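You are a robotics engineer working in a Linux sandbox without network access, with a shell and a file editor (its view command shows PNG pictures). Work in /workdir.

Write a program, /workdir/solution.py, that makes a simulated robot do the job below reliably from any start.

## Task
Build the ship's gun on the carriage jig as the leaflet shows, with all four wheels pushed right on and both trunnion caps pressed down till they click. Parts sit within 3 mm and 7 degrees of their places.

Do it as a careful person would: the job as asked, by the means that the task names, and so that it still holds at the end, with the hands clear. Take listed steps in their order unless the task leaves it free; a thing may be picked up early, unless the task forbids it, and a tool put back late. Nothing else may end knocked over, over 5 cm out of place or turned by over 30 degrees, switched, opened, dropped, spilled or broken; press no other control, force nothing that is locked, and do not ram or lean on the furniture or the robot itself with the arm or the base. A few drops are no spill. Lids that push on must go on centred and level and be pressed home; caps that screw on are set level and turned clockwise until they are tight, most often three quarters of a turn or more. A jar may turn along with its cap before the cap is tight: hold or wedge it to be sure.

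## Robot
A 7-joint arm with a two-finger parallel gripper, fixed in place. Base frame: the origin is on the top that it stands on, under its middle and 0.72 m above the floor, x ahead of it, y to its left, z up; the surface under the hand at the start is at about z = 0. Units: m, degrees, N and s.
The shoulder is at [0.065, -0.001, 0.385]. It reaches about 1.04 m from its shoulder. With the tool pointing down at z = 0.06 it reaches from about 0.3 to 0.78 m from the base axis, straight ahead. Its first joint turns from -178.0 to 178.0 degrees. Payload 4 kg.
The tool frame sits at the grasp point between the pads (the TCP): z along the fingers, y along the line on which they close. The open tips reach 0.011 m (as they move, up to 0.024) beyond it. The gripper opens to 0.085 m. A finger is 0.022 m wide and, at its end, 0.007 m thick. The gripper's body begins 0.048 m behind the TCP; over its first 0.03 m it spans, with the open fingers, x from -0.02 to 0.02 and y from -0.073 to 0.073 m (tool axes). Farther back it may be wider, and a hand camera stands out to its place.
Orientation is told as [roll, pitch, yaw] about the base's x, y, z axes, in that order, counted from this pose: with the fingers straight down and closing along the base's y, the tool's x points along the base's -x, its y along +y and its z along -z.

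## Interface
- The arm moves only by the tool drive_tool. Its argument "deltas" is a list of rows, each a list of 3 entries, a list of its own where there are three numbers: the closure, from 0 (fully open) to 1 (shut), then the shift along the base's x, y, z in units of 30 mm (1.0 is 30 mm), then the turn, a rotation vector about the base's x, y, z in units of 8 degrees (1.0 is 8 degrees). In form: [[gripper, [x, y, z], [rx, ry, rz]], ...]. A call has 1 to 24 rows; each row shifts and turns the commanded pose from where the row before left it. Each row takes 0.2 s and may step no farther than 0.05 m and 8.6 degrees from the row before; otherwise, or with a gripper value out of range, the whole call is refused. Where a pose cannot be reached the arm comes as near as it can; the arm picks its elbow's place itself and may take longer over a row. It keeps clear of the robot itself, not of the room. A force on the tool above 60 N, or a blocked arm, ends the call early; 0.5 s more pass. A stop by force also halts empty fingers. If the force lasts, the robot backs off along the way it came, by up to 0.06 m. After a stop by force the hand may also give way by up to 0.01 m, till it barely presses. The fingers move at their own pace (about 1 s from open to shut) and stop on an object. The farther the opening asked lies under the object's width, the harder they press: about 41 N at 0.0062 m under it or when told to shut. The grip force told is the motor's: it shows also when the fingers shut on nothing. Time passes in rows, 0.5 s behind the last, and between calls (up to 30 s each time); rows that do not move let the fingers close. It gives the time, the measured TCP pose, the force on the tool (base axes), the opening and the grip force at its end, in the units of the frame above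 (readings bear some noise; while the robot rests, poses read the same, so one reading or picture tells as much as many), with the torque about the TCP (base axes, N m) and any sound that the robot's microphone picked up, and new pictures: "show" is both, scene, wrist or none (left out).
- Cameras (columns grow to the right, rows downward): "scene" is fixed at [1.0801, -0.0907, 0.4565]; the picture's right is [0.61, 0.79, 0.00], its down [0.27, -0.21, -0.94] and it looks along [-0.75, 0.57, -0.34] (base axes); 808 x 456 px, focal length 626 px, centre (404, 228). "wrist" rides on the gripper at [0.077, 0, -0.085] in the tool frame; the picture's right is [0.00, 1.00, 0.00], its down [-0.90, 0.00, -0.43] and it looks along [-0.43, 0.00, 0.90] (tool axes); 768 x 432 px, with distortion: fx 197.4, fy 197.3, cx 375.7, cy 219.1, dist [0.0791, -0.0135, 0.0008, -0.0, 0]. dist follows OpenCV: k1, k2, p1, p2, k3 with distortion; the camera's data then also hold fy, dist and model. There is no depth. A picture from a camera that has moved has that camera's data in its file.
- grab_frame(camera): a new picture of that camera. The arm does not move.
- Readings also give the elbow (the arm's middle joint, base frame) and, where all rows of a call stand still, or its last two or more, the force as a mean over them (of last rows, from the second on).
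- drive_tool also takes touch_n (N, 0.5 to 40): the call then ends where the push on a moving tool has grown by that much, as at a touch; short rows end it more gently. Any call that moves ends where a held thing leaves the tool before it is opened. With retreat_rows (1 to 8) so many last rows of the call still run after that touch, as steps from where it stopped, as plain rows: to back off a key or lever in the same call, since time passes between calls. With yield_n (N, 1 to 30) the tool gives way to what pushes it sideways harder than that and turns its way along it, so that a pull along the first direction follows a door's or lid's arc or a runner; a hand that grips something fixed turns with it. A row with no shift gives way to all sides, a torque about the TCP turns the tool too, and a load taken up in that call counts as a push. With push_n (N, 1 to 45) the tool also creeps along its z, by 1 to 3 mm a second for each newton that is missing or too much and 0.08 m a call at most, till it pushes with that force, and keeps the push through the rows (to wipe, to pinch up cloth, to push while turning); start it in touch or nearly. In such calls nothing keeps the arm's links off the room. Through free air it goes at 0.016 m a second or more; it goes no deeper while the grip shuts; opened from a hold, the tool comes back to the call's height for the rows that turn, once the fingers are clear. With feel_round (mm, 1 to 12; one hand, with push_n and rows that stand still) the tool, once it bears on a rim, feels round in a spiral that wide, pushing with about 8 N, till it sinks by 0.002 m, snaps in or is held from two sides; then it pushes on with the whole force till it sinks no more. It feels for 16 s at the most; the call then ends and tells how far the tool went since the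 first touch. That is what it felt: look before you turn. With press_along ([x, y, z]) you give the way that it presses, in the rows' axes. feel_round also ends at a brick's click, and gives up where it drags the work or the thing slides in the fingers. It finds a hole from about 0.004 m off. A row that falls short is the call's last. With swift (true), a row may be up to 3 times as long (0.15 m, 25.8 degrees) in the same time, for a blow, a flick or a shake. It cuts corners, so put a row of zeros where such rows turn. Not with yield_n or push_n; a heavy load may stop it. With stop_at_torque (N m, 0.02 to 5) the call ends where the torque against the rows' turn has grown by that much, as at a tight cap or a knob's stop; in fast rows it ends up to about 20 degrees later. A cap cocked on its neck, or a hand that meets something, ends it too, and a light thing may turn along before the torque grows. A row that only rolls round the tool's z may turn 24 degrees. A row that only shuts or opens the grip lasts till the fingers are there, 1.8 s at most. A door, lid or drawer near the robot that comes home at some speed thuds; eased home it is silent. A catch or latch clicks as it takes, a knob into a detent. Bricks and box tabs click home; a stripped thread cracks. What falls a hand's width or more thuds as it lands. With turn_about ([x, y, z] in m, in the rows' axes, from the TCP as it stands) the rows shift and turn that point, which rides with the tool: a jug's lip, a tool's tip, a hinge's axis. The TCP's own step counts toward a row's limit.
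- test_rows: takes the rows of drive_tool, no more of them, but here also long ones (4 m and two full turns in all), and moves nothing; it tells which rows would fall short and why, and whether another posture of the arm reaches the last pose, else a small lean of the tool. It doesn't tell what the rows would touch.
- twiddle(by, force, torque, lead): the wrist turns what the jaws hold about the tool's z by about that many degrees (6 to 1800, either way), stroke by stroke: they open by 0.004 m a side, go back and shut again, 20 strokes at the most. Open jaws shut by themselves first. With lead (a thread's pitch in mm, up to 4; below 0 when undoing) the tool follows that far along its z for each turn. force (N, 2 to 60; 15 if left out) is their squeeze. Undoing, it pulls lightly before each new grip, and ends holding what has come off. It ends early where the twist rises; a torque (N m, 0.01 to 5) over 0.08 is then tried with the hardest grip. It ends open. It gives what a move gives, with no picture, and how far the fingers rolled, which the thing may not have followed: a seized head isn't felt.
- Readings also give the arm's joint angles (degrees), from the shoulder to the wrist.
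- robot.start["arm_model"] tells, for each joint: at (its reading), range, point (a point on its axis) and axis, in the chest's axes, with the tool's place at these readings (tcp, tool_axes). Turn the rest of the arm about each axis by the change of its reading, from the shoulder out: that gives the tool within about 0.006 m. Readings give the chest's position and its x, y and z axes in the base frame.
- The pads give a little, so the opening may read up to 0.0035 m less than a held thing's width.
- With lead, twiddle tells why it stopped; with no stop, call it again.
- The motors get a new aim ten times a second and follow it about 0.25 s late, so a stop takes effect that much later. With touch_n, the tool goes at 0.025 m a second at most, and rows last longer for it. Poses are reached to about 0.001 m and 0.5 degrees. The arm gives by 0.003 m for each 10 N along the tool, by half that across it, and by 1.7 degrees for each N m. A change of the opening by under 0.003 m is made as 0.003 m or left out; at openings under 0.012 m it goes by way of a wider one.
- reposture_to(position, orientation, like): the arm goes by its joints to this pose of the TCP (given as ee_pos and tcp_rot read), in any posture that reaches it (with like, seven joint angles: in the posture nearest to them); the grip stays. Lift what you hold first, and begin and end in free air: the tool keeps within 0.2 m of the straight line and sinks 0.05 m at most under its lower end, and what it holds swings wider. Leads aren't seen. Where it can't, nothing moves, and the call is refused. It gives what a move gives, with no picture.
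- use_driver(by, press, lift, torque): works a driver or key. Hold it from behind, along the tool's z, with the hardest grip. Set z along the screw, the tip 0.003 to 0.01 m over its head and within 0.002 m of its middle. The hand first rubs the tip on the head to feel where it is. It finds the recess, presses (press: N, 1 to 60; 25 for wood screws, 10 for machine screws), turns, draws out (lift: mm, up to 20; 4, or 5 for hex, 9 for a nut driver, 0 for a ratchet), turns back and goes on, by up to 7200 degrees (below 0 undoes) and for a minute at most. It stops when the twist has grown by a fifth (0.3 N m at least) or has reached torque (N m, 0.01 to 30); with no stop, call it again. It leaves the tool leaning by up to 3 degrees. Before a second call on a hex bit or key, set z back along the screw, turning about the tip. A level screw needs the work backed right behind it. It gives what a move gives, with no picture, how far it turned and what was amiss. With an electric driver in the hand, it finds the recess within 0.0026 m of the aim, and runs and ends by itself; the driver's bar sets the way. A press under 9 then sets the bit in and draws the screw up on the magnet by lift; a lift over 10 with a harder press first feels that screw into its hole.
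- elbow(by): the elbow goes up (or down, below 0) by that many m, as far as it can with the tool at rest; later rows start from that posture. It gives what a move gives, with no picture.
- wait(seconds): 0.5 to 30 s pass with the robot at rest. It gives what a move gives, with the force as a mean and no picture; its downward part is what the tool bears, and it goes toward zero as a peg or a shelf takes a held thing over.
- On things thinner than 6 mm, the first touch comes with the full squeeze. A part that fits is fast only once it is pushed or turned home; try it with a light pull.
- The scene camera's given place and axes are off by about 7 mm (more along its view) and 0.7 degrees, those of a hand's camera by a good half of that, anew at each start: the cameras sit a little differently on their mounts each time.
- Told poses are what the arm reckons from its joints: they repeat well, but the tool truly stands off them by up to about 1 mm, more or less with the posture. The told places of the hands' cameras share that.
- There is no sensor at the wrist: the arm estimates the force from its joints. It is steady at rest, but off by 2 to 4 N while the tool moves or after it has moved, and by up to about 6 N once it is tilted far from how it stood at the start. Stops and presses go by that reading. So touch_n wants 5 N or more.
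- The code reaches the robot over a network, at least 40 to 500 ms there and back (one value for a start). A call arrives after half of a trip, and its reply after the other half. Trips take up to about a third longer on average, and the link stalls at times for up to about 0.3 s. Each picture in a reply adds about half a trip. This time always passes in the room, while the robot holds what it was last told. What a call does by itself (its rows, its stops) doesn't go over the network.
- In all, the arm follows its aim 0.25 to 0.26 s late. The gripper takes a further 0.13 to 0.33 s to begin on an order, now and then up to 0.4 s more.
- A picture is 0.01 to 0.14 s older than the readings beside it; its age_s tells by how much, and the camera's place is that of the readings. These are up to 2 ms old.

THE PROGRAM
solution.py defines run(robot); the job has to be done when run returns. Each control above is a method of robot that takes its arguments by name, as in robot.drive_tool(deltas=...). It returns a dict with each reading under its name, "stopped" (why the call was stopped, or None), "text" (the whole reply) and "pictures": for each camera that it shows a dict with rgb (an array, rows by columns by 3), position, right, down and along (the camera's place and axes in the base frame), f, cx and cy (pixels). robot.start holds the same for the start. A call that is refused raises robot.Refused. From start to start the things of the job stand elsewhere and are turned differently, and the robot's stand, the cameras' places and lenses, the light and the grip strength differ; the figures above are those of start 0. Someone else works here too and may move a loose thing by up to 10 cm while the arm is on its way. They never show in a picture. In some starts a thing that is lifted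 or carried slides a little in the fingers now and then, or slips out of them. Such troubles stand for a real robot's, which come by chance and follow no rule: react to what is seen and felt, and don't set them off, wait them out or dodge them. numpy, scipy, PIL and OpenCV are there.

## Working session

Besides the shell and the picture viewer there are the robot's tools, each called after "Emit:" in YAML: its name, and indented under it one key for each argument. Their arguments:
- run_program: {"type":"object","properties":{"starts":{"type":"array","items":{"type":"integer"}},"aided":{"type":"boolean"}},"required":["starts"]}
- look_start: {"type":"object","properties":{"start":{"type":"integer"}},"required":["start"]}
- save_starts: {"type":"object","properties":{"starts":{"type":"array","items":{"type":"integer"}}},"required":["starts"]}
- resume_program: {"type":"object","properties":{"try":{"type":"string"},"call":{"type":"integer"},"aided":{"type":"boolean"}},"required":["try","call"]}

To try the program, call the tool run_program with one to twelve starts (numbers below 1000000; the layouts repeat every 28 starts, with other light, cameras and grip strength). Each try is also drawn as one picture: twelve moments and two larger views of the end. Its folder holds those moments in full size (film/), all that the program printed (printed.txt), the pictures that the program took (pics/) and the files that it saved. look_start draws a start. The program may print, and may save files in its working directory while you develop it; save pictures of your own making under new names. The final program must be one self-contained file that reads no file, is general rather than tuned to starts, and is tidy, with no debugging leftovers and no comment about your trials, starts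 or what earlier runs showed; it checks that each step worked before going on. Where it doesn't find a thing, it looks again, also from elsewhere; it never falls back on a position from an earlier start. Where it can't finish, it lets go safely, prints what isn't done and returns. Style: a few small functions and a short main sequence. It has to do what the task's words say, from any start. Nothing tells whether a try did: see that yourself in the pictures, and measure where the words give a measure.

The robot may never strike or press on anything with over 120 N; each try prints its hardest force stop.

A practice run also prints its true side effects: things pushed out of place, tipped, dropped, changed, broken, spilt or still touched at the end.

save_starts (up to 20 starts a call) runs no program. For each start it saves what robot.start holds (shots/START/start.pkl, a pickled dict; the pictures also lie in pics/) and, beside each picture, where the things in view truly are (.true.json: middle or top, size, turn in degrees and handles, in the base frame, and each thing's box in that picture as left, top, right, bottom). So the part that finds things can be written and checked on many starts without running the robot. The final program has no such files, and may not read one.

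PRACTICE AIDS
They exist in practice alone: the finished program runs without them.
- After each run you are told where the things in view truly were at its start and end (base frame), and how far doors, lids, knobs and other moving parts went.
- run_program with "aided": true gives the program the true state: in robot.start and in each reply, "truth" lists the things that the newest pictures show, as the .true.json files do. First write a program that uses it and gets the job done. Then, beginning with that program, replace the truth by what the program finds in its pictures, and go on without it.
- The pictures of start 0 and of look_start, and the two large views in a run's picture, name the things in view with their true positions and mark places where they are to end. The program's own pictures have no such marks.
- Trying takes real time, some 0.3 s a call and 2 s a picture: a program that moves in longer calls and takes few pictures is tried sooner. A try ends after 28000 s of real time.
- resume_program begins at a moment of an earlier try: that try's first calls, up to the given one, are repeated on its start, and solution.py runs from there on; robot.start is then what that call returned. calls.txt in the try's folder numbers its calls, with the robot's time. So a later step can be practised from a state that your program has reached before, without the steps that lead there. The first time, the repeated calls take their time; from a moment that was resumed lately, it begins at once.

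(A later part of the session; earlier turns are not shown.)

```bash
cd /workdir && cat src/bb_kinds.py src/e_bench.py
```

```text
# ---------------------------------------------------------------- kinds of parts

@dataclass(eq=False)
class Grip:
    """The tool's pose in a part's frame. Only a firm grip will do for fitting the part."""
    tool: np.ndarray
    width: float
    cost: float
    firm: bool


def grips(width, frames, pitches, depths, sides=(0,), firm=True):
    """Grips that close along the frames' y axes, with the tips a depth past their origins."""
    return [Grip(frame @ turn(Y, pitch) @ DOWN @ shift(side, 0, depth - tip(width)) @ flip, width,
                 0.3 * rank + 3 * (depths[0] - depth) / (abs(depths[0]) + 2) + abs(side) / 8, firm)
            for rank, frame in enumerate(frames) for pitch in pitches for depth in depths
            for side in sides for flip in (SAME, FLIP)]


@dataclass(eq=False)
class Kind:
    """A sort of part.

    Rests are the ways in which it can lie, upright first. Twins are the turns that leave it
    the same. Entry is how far it slides into its seat. Let go in one of the tilts, it falls upright.
    """
    name: str
    count: int
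    shape: Shape
    colour: str
    rests: tuple = ()
    twins: tuple = ()
    entry: float = 0
    grips: tuple = ()
    tilts: tuple = ()

    def __post_init__(self):
        self.grips = [grip for grip in self.grips
                      if hand_shape(round(grip.width + 6)).distances(self.shape.hull, grip.tool).min() > 0.5]


@dataclass(eq=False)
class Seat:
    """A part's pose in the jig's frame, and the way from there to where it is offered up."""
    name: str
    kind: Kind
    pose: np.ndarray
    way: np.ndarray


@dataclass(eq=False)
class Part:
    """A part on the bench. It has a seat once it is fitted."""
    kind: Kind
    pose: np.ndarray
    seat: Seat = None

    @property
    def middle(self):
        return apply(self.pose, self.kind.shape.middle)


def turns(axis, *angles):
    return tuple(turn(axis, angle) for angle in angles)


SAME, FLIP, ACROSS = turns(Z, 0, 180, 90)
UPRIGHT = (0, 8, -8, 15, -15, 23, -23, 30, -30, 45, -45)
CORNERWISE = (35, -35, 45, -45, 55, -55)
ALL_ROUND = (*CORNERWISE, 90, -90, 135, -135, 180)

AXLES = Kind(
    "axletree", 2, AXLE, "wood", turns(Y, 0, 90, -90, 180), (SAME, FLIP), 10,
    grips(14, [shift(z=20) @ ACROSS], UPRIGHT, (8.2, 6.5, 5, 3.5))
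    + grips(60, [shift(z=10)], ALL_ROUND, (-6,), firm=False)
    + grips(17, [shift(z=11.5) @ turn(Y, a) @ ACROSS for a in (90, -90)], UPRIGHT, (4, 1), firm=False)
    + grips(14, [shift(z=8) @ turn(X, 180) @ ACROSS], UPRIGHT, (2,), firm=False))
CHEEKS = Kind(
    "cheek", 2, CHEEK, "red", turns(Y, 0, 90) + turns(X, 90, -90), (SAME,), 10,
    grips(9, [shift(x, 0, 39) for x in (14, 22, 30)], UPRIGHT, (20, 16, 12, 8))
    + grips(56, [shift(35, 0, 44.2) @ ACROSS], CORNERWISE, (0,), (6, -6), firm=False)
    + grips(39, [shift(-6, 0, 19.5) @ side for side in turns(X, 90, -90)], (0,), (3, 0), firm=False))
WHEELS = Kind(
    "wheel", 4, WHEEL, "wood", turns(X, 0, 90, -90),
    tuple(flip @ roll for flip in (SAME, FLIP) for roll in turns(Y, *range(0, 360, 15))), 15,
    grips(31, [ACROSS], (0, 10, 20, 30, 45), (7, 4.5), (0, 3, -3, 6, -6))
    + grips(31, [ACROSS], (45, 55, 35), (2.5, 1), (7.5, -7.5), firm=False)
    + grips(31, [ACROSS], (90, 75, 60), (3, 0), firm=False)
    + grips(10, [SAME], (0,), (0, -7), firm=False))
QUOINS = Kind(
    "quoin", 1, QUOIN, "yellow", turns(X, 0, 90, -90, 180) + turns(Y, 157.4, 90), (SAME,), 18,
    grips(22, [shift(x, 0, 23) for x in (-11, -13)], UPRIGHT, (10, 8, 6, 4))
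    + grips(22, [shift(z=11)], (*range(-135, 181, 45), -105), (2, -2), firm=False)
    + grips(50, [shift(-5, 0, z) @ ACROSS for z in (10, 14)], ALL_ROUND, (0, -2), firm=False),
    turns(Y, 50))
BARRELS = Kind(
    "barrel", 1, BARREL, "black", turns(Y, 1.5), (SAME,), 15,
    grips(26.5, [shift(x) @ roll for x in (-59.5, -66) for roll in turns(X, 0, 10, -10, 20, -20)],
          UPRIGHT, (8, 6, 4))
    + grips(25, [shift(x) @ roll for roll in turns(X, 0, 20, -20) for x in (-25, -33, -41, 22)],
            UPRIGHT, (6,), firm=False))
CAPS = Kind(
    "trunnion cap", 2, CAP, "yellow", turns(X, 0, 90, -90) + turns(Y, 163, -163), (SAME, FLIP), 6,
    grips(34, [shift(z=5) @ ACROSS], (0,), (3.9,), (0, 3, -3, 5, -5))
    + grips(9, [shift(z=5)], UPRIGHT, (3.9, 1, -1), firm=False)
    + grips(34, [shift(z=2.5) @ ACROSS], (90, -90, 80, -80), (3, 1.5), (0, 4, -4, 7, -7), firm=False)
    + grips(9, [shift(-11, 0, 2.5)], (-115, -163), (3, 1), (0, 3, 6), firm=False),
    turns(X, 40, -40) + turns(Y, 66))
JIGS = Kind("jig", 1, JIG, "pale", (SAME,), (SAME, FLIP))
FIXTURES = Kind("holders", 1, HOLDERS, "pale")
KINDS = JIGS, CHEEKS, BARRELS, QUOINS, CAPS, AXLES, WHEELS
COVERED_BY = {AXLES: CHEEKS, CHEEKS: BARRELS, QUOINS: BARRELS, BARRELS: CAPS}

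# The leaflet's order. The jig's x runs towards the muzzle.
SEATS = (
    Seat("front axletree", AXLES, shift(44, 0, 25), Z),
    Seat("rear axletree", AXLES, shift(-44, 0, 25), Z),
    Seat("left cheek", CHEEKS, shift(-1, 20, 35), Z),
    Seat("right cheek", CHEEKS, shift(-1, -20, 35), Z),
    Seat("front right wheel", WHEELS, shift(44, -35, 35), -Y),
    Seat("rear right wheel", WHEELS, shift(-44, -35, 35), -Y),
    Seat("front left wheel", WHEELS, shift(44, 35, 35), Y),
    Seat("rear left wheel", WHEELS, shift(-44, 35, 35), Y),
    Seat("quoin", QUOINS, shift(-44, 0, 40), Z),
    Seat("barrel", BARRELS, shift(36, 0, 78), Z),
    Seat("left trunnion cap", CAPS, shift(36, 20, 82), Z),
    Seat("right trunnion cap", CAPS, shift(36, -20, 82), Z))


# ---------------------------------------------------------------- the bench

def room_shape(board):
    """What stands around the work: table, board, leaflet, walls and the robot's own stand."""
    leaflet = [(x, y, z) for x in (-340, 340) for y, z in ((172, -9), (318, 262), (430, 262), (430, -9))]
    around = [corners(-900, 900, -900, 900, -300, -9), corners(-340, 340, -165, 165, -100, 0), leaflet,
              corners(590, 900, -900, 900, -9, 900), corners(-900, 900, 570, 900, -9, 900)]
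    stand = [corners(-110, 122, -135, 222, 58, 100), corners(-105, 105, -105, 105, 0, 450),
             corners(-100, -30, 135, 205, 0, 900)]
    return Solids([apply(board, piece) for piece in around] + stand)


def resting(part, levels):
    """The part set flat in the nearest way, on the nearest of the levels."""
    up = part.pose[2, :3]
    rest = max((rest[2, :3] for rest in part.kind.rests), key=lambda rest: rest @ up)
    axis = np.cross(part.pose[:3, :3] @ rest, Z)
    tilt = turn(unit(axis), np.degrees(np.arctan2(norm(axis), rest @ up)))
    pose = shift(*part.middle) @ tilt @ shift(*-part.middle) @ part.pose
    drop = min(np.subtract(levels, apply(pose, part.kind.shape.hull)[:, 2].min()), key=abs)
    return Part(part.kind, shift(z=drop) @ pose)


def apart(a, b):
    """How far any point of a part is from its place in another pose of that part."""
    hull = a.kind.shape.hull
    return norm(apply(nudge(difference(a.kind, a.pose, b.pose)), hull) - hull).max()


class Bench:
    """Keeps track of the board and the parts, and moves the hand about clear of them."""

    def __init__(self, robot):
        self.arm = Arm(robot)
        self.mount = self.camera_seat = self.mat = None
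        self.board = self.room = None
        self.parts, self.held, self.clicked = [], None, set()

    # ---- what is known

    def of_kind(self, kind):
        return [part for part in self.parts if part.kind is kind]

    def others(self, *parts):
        return [Part(FIXTURES, self.board)] + [part for part in self.parts if part not in parts]

    @property
    def jig(self):
        return self.of_kind(JIGS)[0]

    def lacks(self, kind):
        return len(self.of_kind(kind)) < kind.count

    def in_seat(self, seat):
        return next((part for part in self.parts if part.seat is seat), None)

    def seats_to_do(self):
        return [seat for seat in SEATS
                if self.in_seat(seat) is None or (seat.kind is CAPS and seat not in self.clicked)]

    def area(self, kind):
        """The corners of the area in which a part of this kind may lie."""
        x, y, z = (335, 160, 0) if kind is JIGS else (470, 207, -BOARD_THICKNESS)
        return apply(self.board, [(-x, -y, z), (x, -y, z), (x, y, z), (-x, y, z)])

    def floor(self, places):
        return BOARD_THICKNESS * (abs(apply(inv(self.board), places)[..., :2]) < BOARD_HALF).all(-1)

    def is_on_jig(self, part):
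        return not self.lacks(JIGS) and (abs(apply(inv(self.jig.pose), part.middle)[:2]) < (85, 62)).all()

    def is_built_in(self, part):
        covers = self.of_kind(COVERED_BY.get(part.kind))
        return part.seat in self.clicked or bool(part.seat and any(cover.seat for cover in covers))

    def obstacles(self, *spared):
        return Cloud(np.vstack([apply(part.pose, part.kind.shape.hull) for part in self.others(*spared)]))

    def clearance(self, tool, solids, obstacles, enough=15):
        """How far solids that ride on the tool are from the room and from the obstacles."""
        room = self.room.distances(apply(tool, solids.points)).min()
        return room if room < 0 else min(room, solids.distance(obstacles, tool, enough))

    # ---- moving

    def load(self):
        """The solids that ride on the tool, and the obstacles that they have to keep clear of."""
        hand = hand_shape(round(self.arm.gap))
        if not self.held:
            return hand, self.obstacles()
        part, grip = self.held
        box = corners(*np.c_[part.kind.shape.low, part.kind.shape.high].ravel())
        return Solids(hand.pieces + [apply(inv(grip.tool), box)]), self.obstacles(part)

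    def way_to(self, goal):
        """A path up, across and down to a pose, as low as the things on the way allow, if any."""
        arm, load = self.arm, self.load()
        ends = [(end[:2, 3], self.clearance(end, *load) - 1.5) for end in (arm.aim, goal)]

        def is_clear(pose):
            wanted = min(14, *(room + 0.4 * norm(pose[:2, 3] - place) for place, room in ends))
            return arm.kinematics.within_reach(pose) and self.clearance(pose, *load) > wanted

        spin = arm.spin_to(goal)
        for height in min(arm.aim[2, 3], goal[2, 3]) + np.array([0, 15, 30, 50, 75, 100, 140, 200]):
            up, over = (arm.kinematics.drawn_in(shift(z=max(0, height - end[2, 3])) @ end)
                        for end in (arm.aim, goal))
            legs = [(arm.aim, up, 0), (up, over, spin), (over, goal, 0)]
            if all(is_clear(pose) for a, b, spun in legs for pose in arm.route(a, b, 12, spun)):
                routes = [arm.route(a, b, 30, spun) for a, b, spun in legs]
                return [pose for route in routes for pose in route + route[-1:]] or [goal]
        return None

    def travel(self, goal):
        self.arm.raise_elbow()
        self.arm.unflip(self.board[:3, 3])
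        path = self.way_to(goal)
        if path is None:
            raise Mishap("there is no clear way")
        if not self.arm.follow(path):
            self.check_hold()
            raise Mishap("the arm was stopped on its way")

    def check_hold(self):
        if self.held:
            part, grip = self.held
            part.pose = self.arm.pose @ inv(grip.tool)
            if self.arm.is_empty:
                self.held = None
                self.parts.remove(part)
                self.arm.open_to(min(self.arm.gap + 12, grip.width + 6))
                raise Mishap(f"the {part.kind.name} slipped out of the fingers")

    def usable(self, poses):
        """Those of the poses that are in easy reach and well clear of everything."""
        load = self.load()
        return (pose for pose in poses
                if self.clearance(pose, *load) > 15 and self.arm.kinematics.strain(pose) < 1.5)

    # ---- looking

    def snap(self):
        """A new view. Once the camera is calibrated, it also tells where the hand truly is."""
        view = View(self.arm.picture(), self.arm.told, self.arm.gap)
        if self.mat is None:
            view.mask_hand()
        else:
            self.prepare(view)
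            self.arm.correct(view.tool)
        return view

    def prepare(self, view):
        view.camera, view.tool = view.told @ self.camera_seat, view.told @ inv(self.mount)
        view.mask_hand()
        view.camera = register(view, self.board, self.mat)
        view.tool = view.camera @ inv(self.mount @ self.camera_seat)
        classify(view, self.mat)

    def visit(self, choices):
        """A view from the first pose of each choice that can be got to."""
        views = []
        for poses in choices:
            pose = next(filter(self.way_to, self.usable(poses)), None)
            if pose is not None:
                self.travel(pose)
                views.append(self.snap())
        return views

    def look_at(self, place, spin=None, height=55):
        """Views of a place from close by, one from each side."""
        spin = lean_and_spin(self.arm.aim)[1] if spin is None else spin
        outward = np.cross(unit(place * [1, 1, 0] - 60 * X), Z)
        stands = [shift(*place + (height + rise) * Z) @ turn(outward, lean) @ turn(Z, spin + extra)
                  for rise in (0, 40, 90) for lean in (0, 15, -15, 30, -30)
                  for extra in (0, 30, -30, 60, -60, 90, -90, 180)]
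        return self.visit([stand @ shift(30, side) @ DOWN for stand in stands] for side in (-45, 45))

    def look_round(self, place):
        """Views of a place from close by, with the hand turned across the jig both ways."""
        yaw = heading(self.jig.pose[:3, 0])
        return [view for side in (-90, 90) for view in self.look_at(place, yaw + side)]

    def find_bench(self):
        """Finds the board, in the scene camera's picture or else by looking round."""
        arm = self.arm
        arm.move(shift(z=max(0, 340 - arm.aim[2, 3])) @ arm.aim)
        board = find_board(View(arm.picture("scene")))
        for _ in range(4):
            if board is not None:
                over = (board @ shift(0, -20, 320) @ turn(Z, spin) @ shift(30) @ DOWN for spin in (-90, 90))
                arm.swing(min(over, key=arm.kinematics.strain))
            view = self.snap()
            seen = find_board(view)
            if seen is not None and board is not None and norm((seen - board)[:3, 3]) < 120:
                self.board, self.room = seen, room_shape(seen)
                return view
            board = seen
            if seen is None:
                arm.swing(shift(*arm.aim[:3, 3]) @ turn(Z, heading(arm.aim[:3, 0]) + 270) @ DOWN)
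        raise Unfinished("the board was not found")

    def overview(self, height=150, along=0):
        """Views of the whole board, with the hand turned and leaning in several ways."""
        stops = [(-190, -90, 0), (0, -90, 20), (190, -90, 0), (190, 90, 0), (0, 90, -20), (-190, 90, 0),
                 (0, 0, 15), (0, 180, 15), (0, 0, -15), (0, 180, -15)]
        poses = [next(self.usable(
            self.board @ shift((x + along) * share, -30, height) @ turn(Z, spin + extra)
            @ shift(30) @ turn(Y, lean) @ DOWN
            for share in (1, 0.75, 0.5) for extra in (0, 30, -30)), None) for x, spin, lean in stops]
        poses = sorted((pose for pose in poses if pose is not None), key=self.arm.kinematics.winding)
        return self.visit([pose] for pose in poses)

    def survey(self):
        """Finds the board, calibrates the hand's camera on it, and finds the parts."""
        views = [self.find_bench(), *self.overview()]
        self.camera_seat, self.board, error = calibrate(views, self.board, mat_tint(views, self.board))
        if error > 0.5:
            raise Unfinished("the camera could not be calibrated on the board")
        self.room, self.mat = room_shape(self.board), mat_tint(views, self.board)
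        self.mount = find_mount(views)
        for view in views:
            self.prepare(view)
        self.search(views)
        if any(map(self.lacks, KINDS)):
            self.take_stock()

    def search(self, views):
        """Adds those of the missing parts that the views show, in their seats or loose."""
        for kind in KINDS:
            while self.lacks(kind) and (self.find_seated(kind, views) or self.find_loose(kind, views)):
                pass

    def find_seated(self, kind, views):
        for seat in SEATS:
            if seat.kind is kind and self.in_seat(seat) is None and not self.lacks(JIGS):
                part = Part(kind, self.jig.pose @ seat.pose, seat)
                if in_sight(part, views, self.others()) and self.sits(part, views, FOUND):
                    self.parts.append(part)
                    return True
        return False

    def find_loose(self, kind, views):
        others, area = self.others(), self.area(kind)
        found = [identify(kind, place, self.floor(place), views, others, area)
                 for place in patches(views, kind, others, area)[:8]]
        return any([self.adopt(pair, views) for pair in sorted(found, key=merit, reverse=True) if self.lacks(kind)])

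    def hunt(self, kind, views):
        """Looks closely at patches of a missing part's colour, in case it has come to lie askew."""
        others, area = self.others(), self.area(kind)
        for place in patches(views, kind, others, area, range(5, 110, 9))[:3]:
            close = self.look_round(place + 15 * Z)
            found = [finder(kind, place, self.floor(place), close + views, others, area)
                     for finder in (identify, identify_tumbled)]
            note("  hunt", kind.name, place, [round(float(score), 2) for _, score in found])
            if self.adopt(max(found, key=lambda pair: pair[1]), close + views):
                return

    def adopt(self, found, views):
        """Adds a part that has been found, if the views bear it out better than any other in its place."""
        part, score = found
        if merit(found) < FOUND:
            return False
        views = best_views(views, part.middle, 4)
        for other in [other for other in self.parts if norm(part.middle - other.middle) < 9]:
            if other.seat or other.kind in (JIGS, part.kind) or support(other, views, self.others(other)) > 0.85 * score:
                return False
            self.parts.remove(other)
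        if part.kind is JIGS and part.pose[:3, 0] @ self.board[:3, 0] < 0:
            part.pose = part.pose @ FLIP
        self.parts.append(self.refine(part, views, self.others())[0])
        return True

    def take_stock(self):
        """Checks where everything is, and looks for what is missing, from nearer if need be."""
        for height, shifts in ((150, (0,)), (100, (-70, 70)), (170, (-120, 120))):
            views = [view for along in shifts for view in self.overview(height, along)]
            if not self.lacks(JIGS):
                self.locate_jig(best_views(views, self.jig.middle, 5))
                views += self.look_round(self.jig.middle + 60 * Z)
            for part in sorted(self.parts, key=lambda part: -part.middle[2]):
                if part.kind is not JIGS and in_sight(part, views, self.others(part)):
                    self.recheck(part, views)
            self.search(views)
            for kind in () if self.lacks(JIGS) else filter(self.lacks, KINDS):
                self.hunt(kind, views)
            if not any(map(self.lacks, KINDS)):
                return

    def refine(self, part, views, others):
        """A copy of a loose part, fitted to the views, and its support.

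        It lies flat unless it rolls, or there is something for it to lean on.
        """
        free, score = refit_around(part, views, others)
        hull = apply(free.pose, part.kind.shape.hull)
        around = cKDTree(np.vstack([apply(other.pose, other.kind.shape.hull) for other in others]))
        floors = set(self.floor(hull))
        propped = len(floors) > 1 or around.query(hull)[0].min() < 4
        raised = BOARD_THICKNESS + (JIG_BASE if self.is_on_jig(free) else CAP_POSTS)
        flat = resting(free, [*floors, raised] if propped else [*floors])
        if part.kind is not BARRELS and (apart(flat, free) < 6 or not propped):
            flat, flat_score = refit(flat, views, others, (4, 4, 0.01, 0.01, 0.01, 5), reaches=(4, 3, 2))
            if flat_score > (0.75 if propped else 0.45) * score:
                return flat, max(score, flat_score)
        return free, score

    def sits(self, part, views, least=FOUND / 3):
        """Whether the views bear out that a part is in its seat, rather than close by or gone."""
        others = self.others(part)
        views = sorted(views, key=lambda view: -visible_skin(view, part, others)[1]
                       / norm(view.camera[:3, 3] - part.middle))[:4]
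        seated = support(part, views, others)
        seen, score = refit_around(part, views, others, (2, 2, 2, 3, 3, 3))
        note("  check", part.seat.name, difference(part.kind, part.pose, seen.pose), "apart", apart(part, seen), "seated", seated, "free", score)
        slack = {CAPS: 7, BARRELS: 4}.get(part.kind, 4 if self.is_built_in(part) else 2.5)
        return score > least and (apart(part, seen) < slack or seated > 0.75 * max(score, FOUND))

    def is_tipped(self, cheek, views):
        """Whether the views show that the tail of a fitted cheek has risen."""
        others, tail = self.others(cheek), (-50, 0, 16)
        seen, score = refit(cheek, views, others, (2, 2, 2, 3, 3, 2), cheek.pose @ shift(50))
        note(None, "tail", apply(seen.pose - cheek.pose, tail)[2], score)
        return score > max(0.25, 1.2 * support(cheek, views, others)) and apply(seen.pose - cheek.pose, tail)[2] > 1.8

    def recheck(self, part, views, afresh=False):
        """Fits a part to new views. Returns whether it is still there; if not, it is forgotten."""
        if self.is_built_in(part) or part.seat and self.sits(part, views):
            return True
        others, views = self.others(part), best_views(views, part.middle, 4)
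        seen, score = self.refine(part, views, others)
        if afresh:
            rival, _ = identify(part.kind, part.middle, self.floor(part.middle), views, others, self.area(part.kind))
            if rival:
                rival = self.refine(rival, views, others)
                if merit(rival) > 1.08 * merit((seen, score)):
                    note("  rival", apart(rival[0], seen), score, rival[1])
                    seen, score = rival
        part.pose, part.seat = seen.pose, None
        if score < FOUND:
            note("  lost", part.kind.name, score)
            self.parts.remove(part)
        return score >= FOUND

    def fit_jig(self, views, spared=None, start=SAME):
        """The motion that fits the jig, and all that sits on it, to the views, and its support."""
        group = [self.jig] + [part for part in self.parts if part.seat and part is not spared]
        others = self.others(*group)
        motion = fit(moved(group, start), views, others, (4, 4, 0.02, 0.01, 0.01, 3)) @ start
        return motion, group_support(moved(group, motion), views, others)

    def jig_stays(self, view):
        """Whether a view shows the jig where it is thought to be."""
        motion, score = self.fit_jig([view])
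        change = offset(self.jig.pose, motion @ self.jig.pose)
        note("  stays", change[[0, 1, 5]], score)
        return score > 0.15 and norm(change[:3]) < 1.3 and norm(change[3:]) < 1.2

    def locate_jig(self, views, spared=None):
        """Finds the jig, with all that sits on it, in new views."""
        group = [self.jig] + [part for part in self.parts if part.seat]
        fits = [self.fit_jig(views, spared)]
        if fits[0][1] < FOUND and views:
            fits += [self.fit_jig(views, spared, start) for start in sweep(group, views)]
        motion, score = max(fits, key=lambda found: found[1] * (1.3 if found is fits[0] else 1))
        note("  jig", offset(self.jig.pose, motion @ self.jig.pose)[[0, 1, 5]], score, len(fits))
        if score < (0.1 if motion is fits[0][0] else 0.2):
            raise Mishap("the jig is not where it was")
        for part in group:
            part.pose = motion @ part.pose
```

```bash
cd /workdir && cat src/f_plan.py
```

```text
# ---------------------------------------------------------------- choosing a grip

APPROACH = 32


@dataclass(eq=False)
class Plan:
    """A grip, the twin of the part that it takes, the way out, the pose to put it in, and the openings."""
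    cost: float
    grip: Grip
    twin: np.ndarray
    out: np.ndarray
    goal: np.ndarray
    open_before: float
    open_after: float


def lean_cost(pose):
    return (np.degrees(np.arccos(np.clip(-pose[..., 2, 2], -1, 1))) / 18) ** 2


def pose_cost(bench, part, pose, grip, way, obstacles):
    """The cost of gripping a part at a pose, and the opening to use there.

    The open hand comes or goes along its fingers; with the part it goes or comes by the way.
    """
    def least_room(gap, tools):
        room = 3.0
        for tool in tools:
            if room > 0.9:
                room = min(room, bench.clearance(tool, hand_shape(round(gap)), obstacles, room))
        return room

    tool, kinematics = pose @ grip.tool, bench.arm.kinematics
    along_fingers = [tool @ shift(z=-APPROACH * t) for t in (0, 0.4, 1)]
    along_way = [shift(*way * t) @ tool for t in (0, 0.4, 1)]
    if all(map(kinematics.within_reach, along_fingers + along_way)):
        shut = least_room(grip.width, along_way)
        for spare in (14, 9, 6) if shut > 0.9 else ():
            room = min(shut, least_room(grip.width + spare, along_fingers))
            if room > min(shut - 0.3, 0.3 + spare / 9):
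                strain = max(map(kinematics.strain, (tool, along_fingers[-1], along_way[-1])))
                return 0.6 * (3 - room) + (14 - spare) / 8 + strain, grip.width + spare
    return np.inf, 0


def cheapest(bench, part, poses, grip, way, obstacles, limit):
    """Of the poses of a part, the one at which a grip costs least: cost, index and opening."""
    leans, best = lean_cost(poses @ grip.tool), (np.inf, None, 0)
    for index in np.argsort(leans):
        if leans[index] >= min(limit, best[0] - 0.2, 11):
            break
        cost, gap = pose_cost(bench, part, poses[index], grip, way, obstacles)
        if cost + leans[index] < best[0]:
            best = cost + leans[index], index, gap
    return best


def is_blocked(bench, part, way):
    """Whether a part, shifted along a way, would run into another."""
    shape = part.kind.shape
    core = apply(part.pose, shape.skin - 2.2 * shape.skin_normals)[:1500]
    others = cKDTree(np.vstack([apply(other.pose, other.kind.shape.hull) for other in bench.others(part)[1:]]))
    hits = [(others.query(core + way * t, distance_upper_bound=1)[0] < 1).sum() for t in np.linspace(0, 1, 9)]
    return max(hits) > 2 * hits[0] + 3


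def way_out(bench, part):
    """How to take a part from where it is: off its stub, upwards, or out from under another."""
    x, y, z = apply(inv(bench.jig.pose), part.middle)
    if part.kind is WHEELS and np.hypot(abs(x) - 44, z - 35) < 3.5 and 30 < abs(y) < 50:
        return bench.jig.pose[:3, 1] * (np.sign(y) * 60 - y)
    ways = [20 * Z] + [20 * turn(Z, yaw)[:3, 0] + rise * Z for rise in (20, 4) for yaw in range(0, 360, 30)]
    return next((way for way in ways if not is_blocked(bench, part, way)), None)


def plan_move(bench, part, goals, way, firm):
    """The best way to take a part to one of the goals, coming in by the way; None if there is none."""
    kind, obstacles, out, best = part.kind, bench.obstacles(part), way_out(bench, part), None
    if out is None:
        return None
    starts, goals = part.pose @ np.array(kind.twins), np.array(goals)
    options = [(grip.cost, lean_cost(starts @ grip.tool).min(), lean_cost(goals @ grip.tool).min(), grip)
               for grip in kind.grips if grip.firm or not firm]
    for cost, start_lean, goal_lean, grip in sorted(options, key=lambda option: sum(option[:3])):
        limit = (best.cost - 0.25 if best else 30) - cost
        if start_lean + goal_lean >= limit:
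            break
        taking, twin, before = cheapest(bench, part, starts, grip, out, obstacles, limit - goal_lean)
        putting, goal, after = cheapest(bench, part, goals, grip, way, obstacles, limit - taking)
        if taking + putting < limit:
            best = Plan(cost + taking + putting, grip, kind.twins[twin], out, goals[goal], before, after)
    return best


def free_spot(bench, part):
    """A clear place on the board, in easy reach and not far from the jig."""
    obstacles = bench.obstacles(part).samples[:, :2]
    spots = apply(bench.board, [(x, y, 0) for x in range(-240, 241, 20) for y in range(-110, 111, 20)])
    return max(spots, key=lambda spot: min(norm(obstacles - spot[:2]).min() - part.kind.shape.radius, 45)
               - abs(norm(spot[:2] - [60, 0]) - 500) / 8 - norm(spot - part.middle) / 30)


def resting_places(bench, part):
    """For each way of putting a part down, upright first, its poses on a free spot."""
    spot, (upright, *lying) = free_spot(bench, part), part.kind.rests
    ways = [(upright, 0), *((tilt, 2.5) for tilt in part.kind.tilts), *((rest, 0) for rest in lying)]
    return [np.array([lying_at(part.kind, rest, yaw, spot, BOARD_THICKNESS + rise) for yaw in range(0, 360, 30)])
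            for rest, rise in ways]


def plan_regrip(bench, part):
    """A move to a free spot that leaves the part nearer to upright, or else turned so that the next can."""
    places, ups = resting_places(bench, part), (part.pose @ np.array(part.kind.twins))[:, 2, :3]
    rank = np.argmax([(ups @ poses[0, 2, :3]).max().round(3) for poses in places])

    def righting(pose):
        now, part.pose = part.pose, pose
        plans = (plan_move(bench, part, goals, 20 * Z, firm=False) for goals in places[:max(rank, 1)])
        plan = next(filter(None, plans), None)
        part.pose = now
        return plan

    plan = righting(part.pose)
    if plan or rank == 0:
        return plan
    costs = np.array([plan.cost if plan else np.inf for plan in map(righting, places[rank])])
    handy = places[rank][costs < costs.min() + 2]
    return plan_move(bench, part, handy, 20 * Z, firm=False) if len(handy) else None


def plan_release(bench):
    """A pose on a free spot in which the held part can be put down, and the opening to use."""
    part, grip = bench.held
    for goals in resting_places(bench, part):
        _, index, gap = cheapest(bench, part, goals, grip, 20 * Z, bench.obstacles(part), np.inf)
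        if index is not None:
            return goals[index], gap
    return lying_at(part.kind, part.pose, 0, free_spot(bench, part), BOARD_THICKNESS), grip.width + 12


def plan_drag(bench, part):
    """A pose of the shut fingers on top of a part, and a level shift that draws it into the open.

    It does not lead down the part's slope, as the fingers would slide off.
    """
    hull, obstacles = apply(part.pose, part.kind.shape.hull), bench.obstacles(part)
    around, hand, kinematics = cKDTree(obstacles.points), hand_shape(0), bench.arm.kinematics
    spot, normal = free_spot(bench, part), (part.pose @ inv(resting(part, [0]).pose))[:3, 2]

    def openness(way):
        room = sum(np.sort(around.query(hull + way * t)[0])[:80].mean().clip(0, 18) for t in (0.3, 1))
        return room - 0.15 * norm(part.middle + way - spot)

    ways = sorted((40 * turn(Z, yaw)[:3, 0] for yaw in range(0, 360, 20)), key=openness, reverse=True)
    for way in (way for way in ways if normal @ unit(way) < 0.06 and not is_blocked(bench, part, way)):
        for ahead, lean, spin in itertools.product((0, 4, 8, 11), (0, 15, 30), (0, 180, 90, -90)):
            place = part.middle[:2] + unit(way)[:2] * ahead
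            top = hull[norm(hull[:, :2] - place) < 12, 2].max(initial=0)
            tool = (shift(*place, top) @ turn(Z, heading(way)) @ turn(Y, lean) @ turn(Z, spin)
                    @ DOWN @ shift(z=-tip(0)))
            poses = [shift(z=25) @ tool] + [shift(*way * t - Z) @ tool for t in np.linspace(0, 1, 6)]
            if (all(bench.clearance(pose, hand, obstacles) > 1.5 for pose in poses)
                    and max(kinematics.strain(poses[1]), kinematics.strain(poses[-1])) < 3):
                return tool, way
    return None
```

```bash
cd /workdir && cat src/g_job.py; cat dbg.py
```

```text
# ---------------------------------------------------------------- handling parts

ON_PINS = 3.2


def top_of(part):
    return np.r_[part.middle[:2], apply(part.pose, part.kind.shape.hull)[:, 2].max()]


def confirm(bench, part, views, afresh=False):
    """Fits a loose part to close views. It must be where the plan had it."""
    planned = Part(part.kind, part.pose)
    if not bench.recheck(part, views, afresh):
        raise Mishap(f"the {part.kind.name} is not where it was")
    if apart(planned, part) > 4:
        raise Replan()
    part.pose = planned.pose @ nudge(difference(part.kind, planned.pose, part.pose))


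def pick_up(bench, part, plan):
    arm, grip = bench.arm, plan.grip
    part.pose = part.pose @ plan.twin
    views = bench.look_at(top_of(part), lean_and_spin(part.pose @ grip.tool)[1])
    confirm(bench, part, views, afresh=True)
    arm.open_to(plan.open_before)
    bench.travel(part.pose @ grip.tool @ shift(z=-APPROACH))
    last, others = bench.snap(), bench.others(part)
    if in_sight(part, [last], others) and support(part, [last], others) < FOUND / 2:
        confirm(bench, part, [last])
    confirm(bench, part, views + [last])
    tool = part.pose @ grip.tool
    arm.settle(tool @ shift(z=-14), 0.9, tool[:3, 2])
    arm.move(tool, 3, touch_n=8)
    if offset(arm.pose, tool)[2] > 2.5:
        raise Mishap(f"the fingers met something above the {part.kind.name}")
    arm.settle(tool, 0.6, tool[:3, 1])
    arm.open_to(grip.width - (3.5 if part.kind is CAPS and grip.firm else 7))
    if arm.is_empty or not -4 < arm.gap - grip.width < 2.5:
        arm.open_to(plan.open_before)
        raise Mishap(f"the fingers missed the {part.kind.name}")
    error = offset(tool, bench.snap().tool)
    bench.held = part, Grip(grip.tool @ nudge(error * [1, 0, 1, 0, 1, 0]), grip.width, 0, grip.firm)
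    note("picked", part.kind.name, error, arm.gap, arm.reply["gripper_force"])
    arm.move(shift(*plan.out) @ arm.aim, 10)
    bench.check_hold()
    if part.kind is BARRELS:
        arm.move(arm.kinematics.drawn_in(shift(z=50) @ arm.aim), 10)
        sight(bench)
        if norm(offset(grip.tool, bench.held[1].tool)[3:]) > 18:
            raise Mishap("the barrel sags in the fingers")


def held_pose(part, view, others, pads):
    """Where a view shows a held part, and how well. It may have slid downhill, or swung about the pads."""
    downhill = pads @ turn(Y, np.degrees(np.arctan2(-pads[2, 0], -pads[2, 2])))

    def best(slides, pitches, spread, frame, reaches):
        starts = [shift(*slide * downhill[:3, 2]) @ pads @ turn(Y, pitch) @ inv(pads) @ part.pose
                  for slide in slides for pitch in pitches]
        fits = [refit(Part(part.kind, start), [view], others, spread, frame, reaches) for start in starts]
        return max(fits, key=lambda found: found[1] - 0.006 * apart(part, found[0]))

    slid, score = best(range(0, 19, 3), [0], (0.2, 0.3, 2, 0.4, 1, 0.4), downhill, (3, 2))
    note("  slid", in_hand(view, part, slid), score, "TRUE", true_in_hand(view, part))
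    if score < WELL_FOUND:
        swung, swung_score = best((0, 6), range(-40, 41, 8), (2, 1, 2, 1, 8, 1), pads, (6, 3, 2))
        note("  swung", in_hand(view, part, swung), swung_score)
        if swung_score > max((1.7 if part.kind is CAPS else 1.15) * score, FOUND / 2):
            return swung.pose, swung_score
    return slid.pose, score


def sight(bench):
    """Looks at how the held part sits in the fingers, and returns the view."""
    part, grip = bench.held
    view = bench.snap()
    bench.check_hold()
    part.pose, others = view.tool @ inv(grip.tool), bench.others(part)
    if in_sight(part, [view], others):
        part.pose, score = held_pose(part, view, others, view.tool @ shift(z=tip(grip.width) - 4))
        grip.tool = inv(part.pose) @ view.tool
        if score < FOUND / 2:
            raise Mishap(f"the {part.kind.name} hangs askew in the fingers")
    return view


def push(bench, tool, heights, limit):
    """Steps down over a pose till something clicks or the force reaches a limit. Returns the height.

    The arm swerves under load, and the cheeks tip easily towards the muzzle, so each step steers back.
    """
    arm, clicks, free = bench.arm, bench.arm.clicks, bench.arm.force
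    steer = bias = -0.3 * bench.jig.pose[:3, 0]
    for height in heights:
        arm.move(shift(*steer + height * Z) @ tool, 1.5)
        place = (arm.pose - tool)[:3, 3]
        note("  push", height, place @ bench.jig.pose[:3, :3], (arm.force - free) @ bench.jig.pose[:3, :3], steer @ bench.jig.pose[:3, :3])
        if arm.clicks > clicks or norm(arm.force - free) > limit:
            break
        steer = steer + 0.6 * (bias - place * [1, 1, 0])
        steer = unit(steer) * min(norm(steer), 1.2 + 0.25 * max(0, place[2] - height))
    return place[2]


def insert(bench, seat, twin):
    """Slides the held part into a seat on the jig. Where it catches, it is wiggled in."""
    arm, (part, grip) = bench.arm, bench.held
    entry, clicks = part.kind.entry, arm.clicks

    def tool(height, aside=(0, 0, 0)):
        return bench.jig.pose @ shift(*seat.way * height + aside) @ seat.pose @ twin @ grip.tool

    def way():
        return bench.jig.pose[:3, :3] @ seat.way

    def height():
        bench.check_hold()
        note("  at", apply(inv(bench.jig.pose), (arm.pose @ inv(grip.tool))[:3, 3]) - seat.pose[:3, 3], arm.force)
        return (arm.pose - tool(0))[:3, 3] @ way()

    def is_home():
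        return height() < (ON_PINS if seat.kind is CAPS else 1.2) or arm.clicks > clicks

    def offered_up():
        bench.travel(tool(entry + 18, 18 * Z))
        if bench.jig_stays(sight(bench)):
            arm.move(tool(entry + 18, 12 * Z), 8)
            arm.move(tool(entry + 18), 8)
            arm.move(tool(entry + 4), 8)
            return bench.jig_stays(sight(bench))
        return False

    def wiggle(radius):
        before = height()
        level = max(before - (2.5 if seat.kind is CAPS else 5), -4)
        arm.follow([tool(level, radius * turn(Z, yaw)[:3, 0]) for yaw in range(0, 720, 60)] + [tool(level)])
        if not is_home() and height() < before - 0.7:
            wiggle(radius)

    for radius in (1.1, 1.5, 2, 2.5):
        if offered_up():
            arm.settle(tool(entry + 1.5), 0.45, way())
            if seat.kind is CAPS:
                push(bench, tool(0), np.arange(6, -1, -1.5), 6)
            else:
                arm.move(tool(-3), 1.5, touch_n=14)
            if seat.kind is WHEELS:
                bench.locate_jig([bench.snap()])
            elif not is_home():
                wiggle(radius)
            if is_home():
                return
            arm.move(shift(*way() * (entry + 18 - height())) @ arm.aim, 8)
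        arm.move(shift(z=50) @ arm.aim, 20)
        bench.locate_jig(bench.look_at(bench.jig.middle + 70 * Z))
    raise Mishap(f"the {seat.name} did not go in")


def let_go(bench, gap):
    arm, (part, grip) = bench.arm, bench.held
    part.pose, bench.held = arm.pose @ inv(grip.tool), None
    arm.open_to(gap)
    arm.move(arm.aim @ shift(z=-APPROACH), 12)


def set_down(bench, goal, gap):
    """Puts the held part on the board, and looks at how it has come to lie."""
    part, grip = bench.held
    bench.travel(shift(z=20) @ goal @ grip.tool)
    sight(bench)
    bench.arm.move(shift(z=-5) @ goal @ grip.tool, 1.5, touch_n=6)
    bench.check_hold()
    let_go(bench, gap)
    part.pose = resting(Part(part.kind, goal), [BOARD_THICKNESS]).pose
    if not bench.recheck(part, bench.look_at(top_of(part)), afresh=True):
        raise Mishap(f"the {part.kind.name} did not stay as it was put down")


def drag(bench, part, tool, way):
    """Draws a part along under the shut finger tips, and looks at how it has come to lie."""
    arm = bench.arm
    note("drag", part.kind.name, part.middle, way, lean_and_spin(tool))
    arm.open_to(0)
    bench.travel(shift(z=20) @ tool)
    arm.move(shift(z=-8) @ tool, 1.5, touch_n=6)
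    note("  on top", (arm.pose - tool)[:3, 3], arm.force)
    arm.follow([arm.aim] * 4 + arm.route(arm.aim, shift(*way) @ arm.aim, 2), push_n=7)
    note("  dragged", (arm.pose - tool)[:3, 3], arm.force)
    arm.aim = arm.pose
    arm.move(shift(z=25) @ arm.aim, 8)
    part.pose = shift(*way) @ part.pose
    if not bench.recheck(part, bench.look_at(top_of(part)), afresh=True):
        raise Mishap(f"the {part.kind.name} did not follow the fingers")


def poise(bench, part, spots):
    """Brings the shut finger tips over one of the spots on a fitted part. Returns the pose of touch."""
    arm, obstacles = bench.arm, bench.obstacles(part)
    outward = -np.sign(part.seat.pose[1, 3])
    tools = [part.pose @ shift(*spot) @ turn(X, outward * lean) @ turn(Z, spin) @ DOWN @ shift(z=-tip(0))
             for spot in spots for lean in (0, 10, 20) for spin in (0, 90, -90, 180)]
    tool = min(tools, key=lambda tool: arm.kinematics.strain(tool) + 4 * lean_cost(tool)
               - 4 * bench.clearance(tool, hand_shape(0), obstacles, 2.5))
    arm.open_to(0)
    bench.travel(shift(z=18) @ tool)
    if not bench.jig_stays(bench.snap()):
        bench.locate_jig(bench.look_at(bench.jig.middle + 70 * Z))
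        raise Replan()
    arm.settle(shift(z=7.5) @ tool, 0.6)
    return tool


def press_cap(bench, cap):
    """Feels whether a cap is on its pins, and presses it, harder and harder, till it clicks."""
    arm, clicks = bench.arm, bench.arm.clicks
    tool = poise(bench, cap, [(0, -np.sign(cap.seat.pose[1, 3]), CAP.high[2])])
    height = push(bench, tool, np.arange(6, -2, -1.5), 6)
    if height < ON_PINS and arm.clicks == clicks:
        height = push(bench, tool, np.arange(-3, -28, -1.5), 40)
    arm.move(shift(z=25) @ tool, 5)
    if arm.clicks == clicks:
        if height > 1:
            cap.seat = None
            raise Mishap("the trunnion cap did not go down")
        print(f"the {cap.seat.name} is down, but it did not click as it was pressed")
    bench.clicked.add(cap.seat)
    check_fit(bench, cap)


def press_cheek(bench, cheek):
    """Presses down the tail of a cheek that has tipped and jammed."""
    side = np.sign(cheek.seat.pose[1, 3])
    tool = poise(bench, cheek, [(x, side * y, z) for x, z in ((-37, 23), (-21, 31)) for y in (2, 4)])
    push(bench, tool, np.arange(6, -10, -1.5), 15)
    bench.arm.move(shift(z=25) @ tool, 5)


def look_over(bench, look, place, spared=None):
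    """Views of a place on the gun. A cheek that they show tipped is righted first."""
    for _ in range(3):
        views = look(place)
        bench.locate_jig(views, spared)
        tipped = [cheek for cheek in bench.of_kind(CHEEKS) if cheek.seat and bench.is_tipped(cheek, views)]
        if not tipped:
            break
        for cheek in tipped:
            press_cheek(bench, cheek)
    return views


def check_fit(bench, part):
    name, views = part.seat.name, look_over(bench, bench.look_at, top_of(part), part)
    if not bench.recheck(part, views) or part.seat is None:
        raise Mishap(f"the {name} is not in its place")


# ---------------------------------------------------------------- the job

def move_aside(bench, parts):
    """Moves the first of the parts that can be taken to a free spot, or else drags it into the open."""
    for part in parts:
        plan = plan_regrip(bench, part)
        if plan:
            note("regrip", part.kind.name, plan.cost, offset(DOWN, plan.grip.tool), plan.open_before, plan.open_after)
            pick_up(bench, part, plan)
            set_down(bench, plan.goal, plan.open_after)
            return
        confirm(bench, part, bench.look_at(top_of(part)), afresh=True)
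        plan = plan_drag(bench, part)
        if plan:
            drag(bench, part, *plan)
            return
    raise Mishap(f"there is no way to take the {parts[0].kind.name}")


def fit_part(bench, seat):
    """Fits a loose part into a seat, or else moves what stands in the way of that."""
    jig, kind, arm = bench.jig, seat.kind, bench.arm
    loose = [part for part in bench.parts if part.seat is None and part is not jig]
    fitting = [part for part in loose if part.kind is kind]
    strays = [part for part in loose if bench.is_on_jig(part)]
    if not fitting:
        raise Mishap(f"no {kind.name} is in sight")
    way = jig.pose[:3, :3] @ seat.way * (kind.entry + 18)
    goals = [jig.pose @ seat.pose @ twin for twin in kind.twins]
    plans = [(plan_move(bench, part, goals, way, True), part) for part in fitting if strays in ([], [part])]
    plan, part = min(plans, key=lambda p: p[0].cost if p[0] else np.inf, default=(None, None))
    if plan is None:
        neighbours = [other for other in loose
                      if any(0 < norm(other.middle - part.middle) < 90 for part in fitting)]
        move_aside(bench, strays + fitting + neighbours)
        return
    note("plan", seat.name, plan.cost, offset(DOWN, plan.grip.tool), plan.open_before, plan.open_after)
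    twin, clicks = inv(jig.pose @ seat.pose) @ plan.goal, arm.clicks
    pick_up(bench, part, plan)
    insert(bench, seat, twin)
    let_go(bench, plan.open_after)
    part.seat, part.pose = seat, jig.pose @ seat.pose
    if arm.clicks > clicks:
        bench.clicked.add(seat)
    check_fit(bench, part)


def passes_inspection(bench):
    """Checks the whole gun from both sides. A part that is out of place loses its seat."""
    views = look_over(bench, bench.look_round, bench.jig.middle + 50 * Z)
    for part in [part for part in bench.parts if part.seat and in_sight(part, views, bench.others(part))]:
        if not bench.is_built_in(part):
            bench.recheck(part, views)
        elif not bench.sits(part, views):
            name, part.seat = part.seat.name, None
            raise Unfinished(f"the {name} has shifted, and is locked in by other parts")
    return not bench.seats_to_do()


def clear_hand(bench):
    """Puts down what the hand holds, and lifts it clear."""
    arm = bench.arm
    try:
        if bench.held:
            set_down(bench, *plan_release(bench))
    except Mishap as mishap:
        print(mishap)
    if bench.held:
        arm.move(shift(z=-arm.aim[2, 3]) @ arm.aim, 3, touch_n=6)
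        let_go(bench, min(arm.gap + 12, FULL_GAP))
    arm.move(arm.aim @ shift(z=-15), 8)
    arm.move(shift(z=max(0, 170 - arm.aim[2, 3])) @ arm.aim, 15)


def build(bench):
    """Fills the seats in their order, takes stock after each mishap, and inspects the gun at the end."""
    tries, shaken = collections.Counter(), False
    while True:
        seat = next(iter(bench.seats_to_do()), None)
        tries[seat] += 1
        if tries[seat] > 24:
            raise Unfinished(f"the {seat.name} could not be fitted" if seat else "the gun could not be checked")
        try:
            if shaken or bench.lacks(JIGS):
                clear_hand(bench)
                bench.take_stock()
                note([part.kind.name + ("*" if part.seat else "") for part in bench.parts])
                shaken = False
            elif seat is None:
                if passes_inspection(bench):
                    return
            elif bench.in_seat(seat):
                press_cap(bench, bench.in_seat(seat))
            else:
                fit_part(bench, seat)
        except Replan:
            note("replan")
        except Mishap as mishap:
            print(mishap)
            shaken = True


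def run(robot):
    bench = Bench(robot)
    try:
        bench.survey()
        note([part.kind.name + ("*" if part.seat else "") for part in bench.parts])
        build(bench)
        print("The gun is built.")
    except (Mishap, Unfinished, robot.Refused) as trouble:
        print(f"Stopped: {trouble}. Not fitted:", ", ".join(seat.name for seat in bench.seats_to_do()) or "none")
    clear_hand(bench)


import pickle, time, traceback
T0 = time.time(); SHOTS = []
QUIET = []
def note(*a):
    if a[0] is None: QUIET.append((NC[0], *a[1:])); return
    def f(x):
        if isinstance(x, np.ndarray): return np.array2string(x.round(1), precision=1, suppress_small=True, separator=' ', floatmode='fixed')
        if isinstance(x, (float, np.floating)): return f'{x:.2f}'
        return str(x)
    _print(f'{NC[0]:3d} p{len(SHOTS):<3d}', *map(f, a), file=NOTES, flush=True)
NOTES = open('x_notes.txt', 'w'); _print = print
def print(*a):
    note('PRINT', *a); _print(*a)
NC = [0]; BENCH = []
MODEL = {'at': [77.67, 34.57, -8.74, 83.05, 5.56, 62.68, 92.55], 'range': [[-175.0, 175.0], [-126.0, 126.0], [-175.0, 175.0], [2.0, 145.0], [-175.0, 175.0], [-117.0, 117.0], [-175.0, 175.0]], 'point': [[0.06, 0.0, -0.1283], [0.0653, -0.0011, 0.0], [0.097, 0.1141, 0.1733], [0.1161, 0.2313, 0.347], [0.1181, 0.4171, 0.2523], [0.1221, 0.5112, 0.2039], [0.122, 0.5116, 0.0365]], 'axis': [[0.0, 0.0, 1.0], [-0.9769, 0.2135, 0.0], [-0.1212, -0.5543, -0.8234], [-0.9923, 0.0888, 0.0862], [-0.0398, -0.8886, 0.457], [-0.999, 0.0448, 0.0001], [0.0, -0.0022, 1.0]], 'slides': [False, False, False, False, False, False, False], 'tcp': [0.122, 0.5119, -0.1056], 'tool_axes': [[-1.0, 0.0003, 0.0], [0.0003, 1.0, 0.0022], [0.0, 0.0022, -1.0]]}
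class Spy:
    def __init__(s, r): s.r = r; s.start = {'arm_model': MODEL, **r.start}; s.Refused = r.Refused
    def __getattr__(s, n):
        def call(**k):
            out = getattr(s.r, n)(**k); NC[0] += 1
            if out.get('stopped') and 'as much as was asked' not in str(out.get('stopped')) or 'out of reach' in out['text'] and n != 'elbow': note('!!', out['ee_pos'], out['contact_force'], str(out.get('stopped'))[:70], *([out['joint angles'], out['text'].split('out of reach')[1][30:130]] if 'out of reach' in out['text'] else []))
            if 'joint angles' in out: note(None, 'joints', out['joint angles'], out['ee_pos'], out['contact_force'], out['finger_gap'])
            if 'heard' in out['text']: note('HEARD', repr(out.get('heard')))
            return out
        return call
_snap = Bench.snap
def snap(self):
    BENCH[:] = [self]
    r = self.arm.robot.grab_frame(camera='wrist'); p = r['pictures']['wrist']
    self.arm.picture = lambda camera='wrist': p
    v = _snap(self); del self.arm.picture
    q = dict(p); q['rgb'] = cv2.imencode('.png', p['rgb'])[1]
    SHOTS.append(dict(pic=q, tool=self.arm.told, gap=v.gap, truth=r.get('truth'), call=NC[0], held=self.held and (self.parts.index(self.held[0]), self.held[1].tool.copy(), self.held[1].width),
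                      parts=[(x.kind.name, x.pose.copy(), x.seat and SEATS.index(x.seat)) for x in self.parts]))
    return v
Bench.snap = snap
def in_hand(view, part, seen):
    R = view.tool[:3, :3].T
    return np.r_[R @ (seen.middle - part.middle), R @ rotation_vector(seen.pose @ inv(part.pose))]
TRUE_NAMES = {'axletree': 'axletree', 'cheek': 'carriage cheek', 'wheel': 'carriage wheel', 'quoin': 'quoin', 'barrel': 'gun barrel', 'trunnion cap': 'trunnion cap'}
def true_in_hand(view, part):
    T = SHOTS[-1]['truth']; B = BENCH[0].board
    T = T['things'] if isinstance(T, dict) else T
    T = [t for t in T or [] if t['name'] == TRUE_NAMES[part.kind.name]]
    if not T: return None
    c = B[:3, 3].copy(); yaw = round(heading(B[:3, 0]) / 45) * 45
    c[:2] = {135: (523, -43), 45: (488, 78)}.get(yaw, np.round(c[:2] / 10) * 10)
    M = B @ inv(shift(*c) @ turn(Z, yaw))
    t = min(T, key=lambda t: norm(np.array(t['centre']) * 1000 - part.middle))
    return np.r_[view.tool[:3, :3].T @ (apply(M, np.array(t['centre']) * 1000) - part.middle), t['tilt'] - np.degrees(np.arccos(min(1, part.pose[2, 2])))]
_search = Bench.search
def search(self, views):
    if not self.parts and self.arm.robot.start['time'] > 60:
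        j = Part(JIGS, self.board @ shift(0, 35)); self.parts.append(refit(j, best_views(views, j.middle, 5), [], (9, 9, .01, .01, .01, 5), reaches=(9, 6, 3, 2))[0])
    _search(self, views)
Bench.search = search
_fb = find_board; RESUMED = []
def find_board(view):
    b = _fb(view)
    if b is not None and RESUMED and abs(wrap(heading(b[:3, 0]) - RESUMED[0])) > 90: b = b @ FLIP
    return b
_run = run
def run(robot):
    if robot.start['time'] > 60: RESUMED.append(globals().get('RESUME_YAW', 100))
    try:
        _run(Spy(robot))
    except Exception:
        print(traceback.format_exc()[-1200:])
    b = BENCH[0]
    if b.of_kind(JIGS): pickle.dump(b.jig.pose, open('x_jig.pkl', 'wb'))
    pickle.dump(dict(shots=SHOTS, quiet=QUIET, seat=b.camera_seat, mount=b.mount, board=b.board, mat=b.mat), open('x_log.pkl', 'wb'))
    print('real', round(time.time() - T0), 'cpu', round(time.process_time()), 'calls', NC[0], 'pics', len(SHOTS))
```

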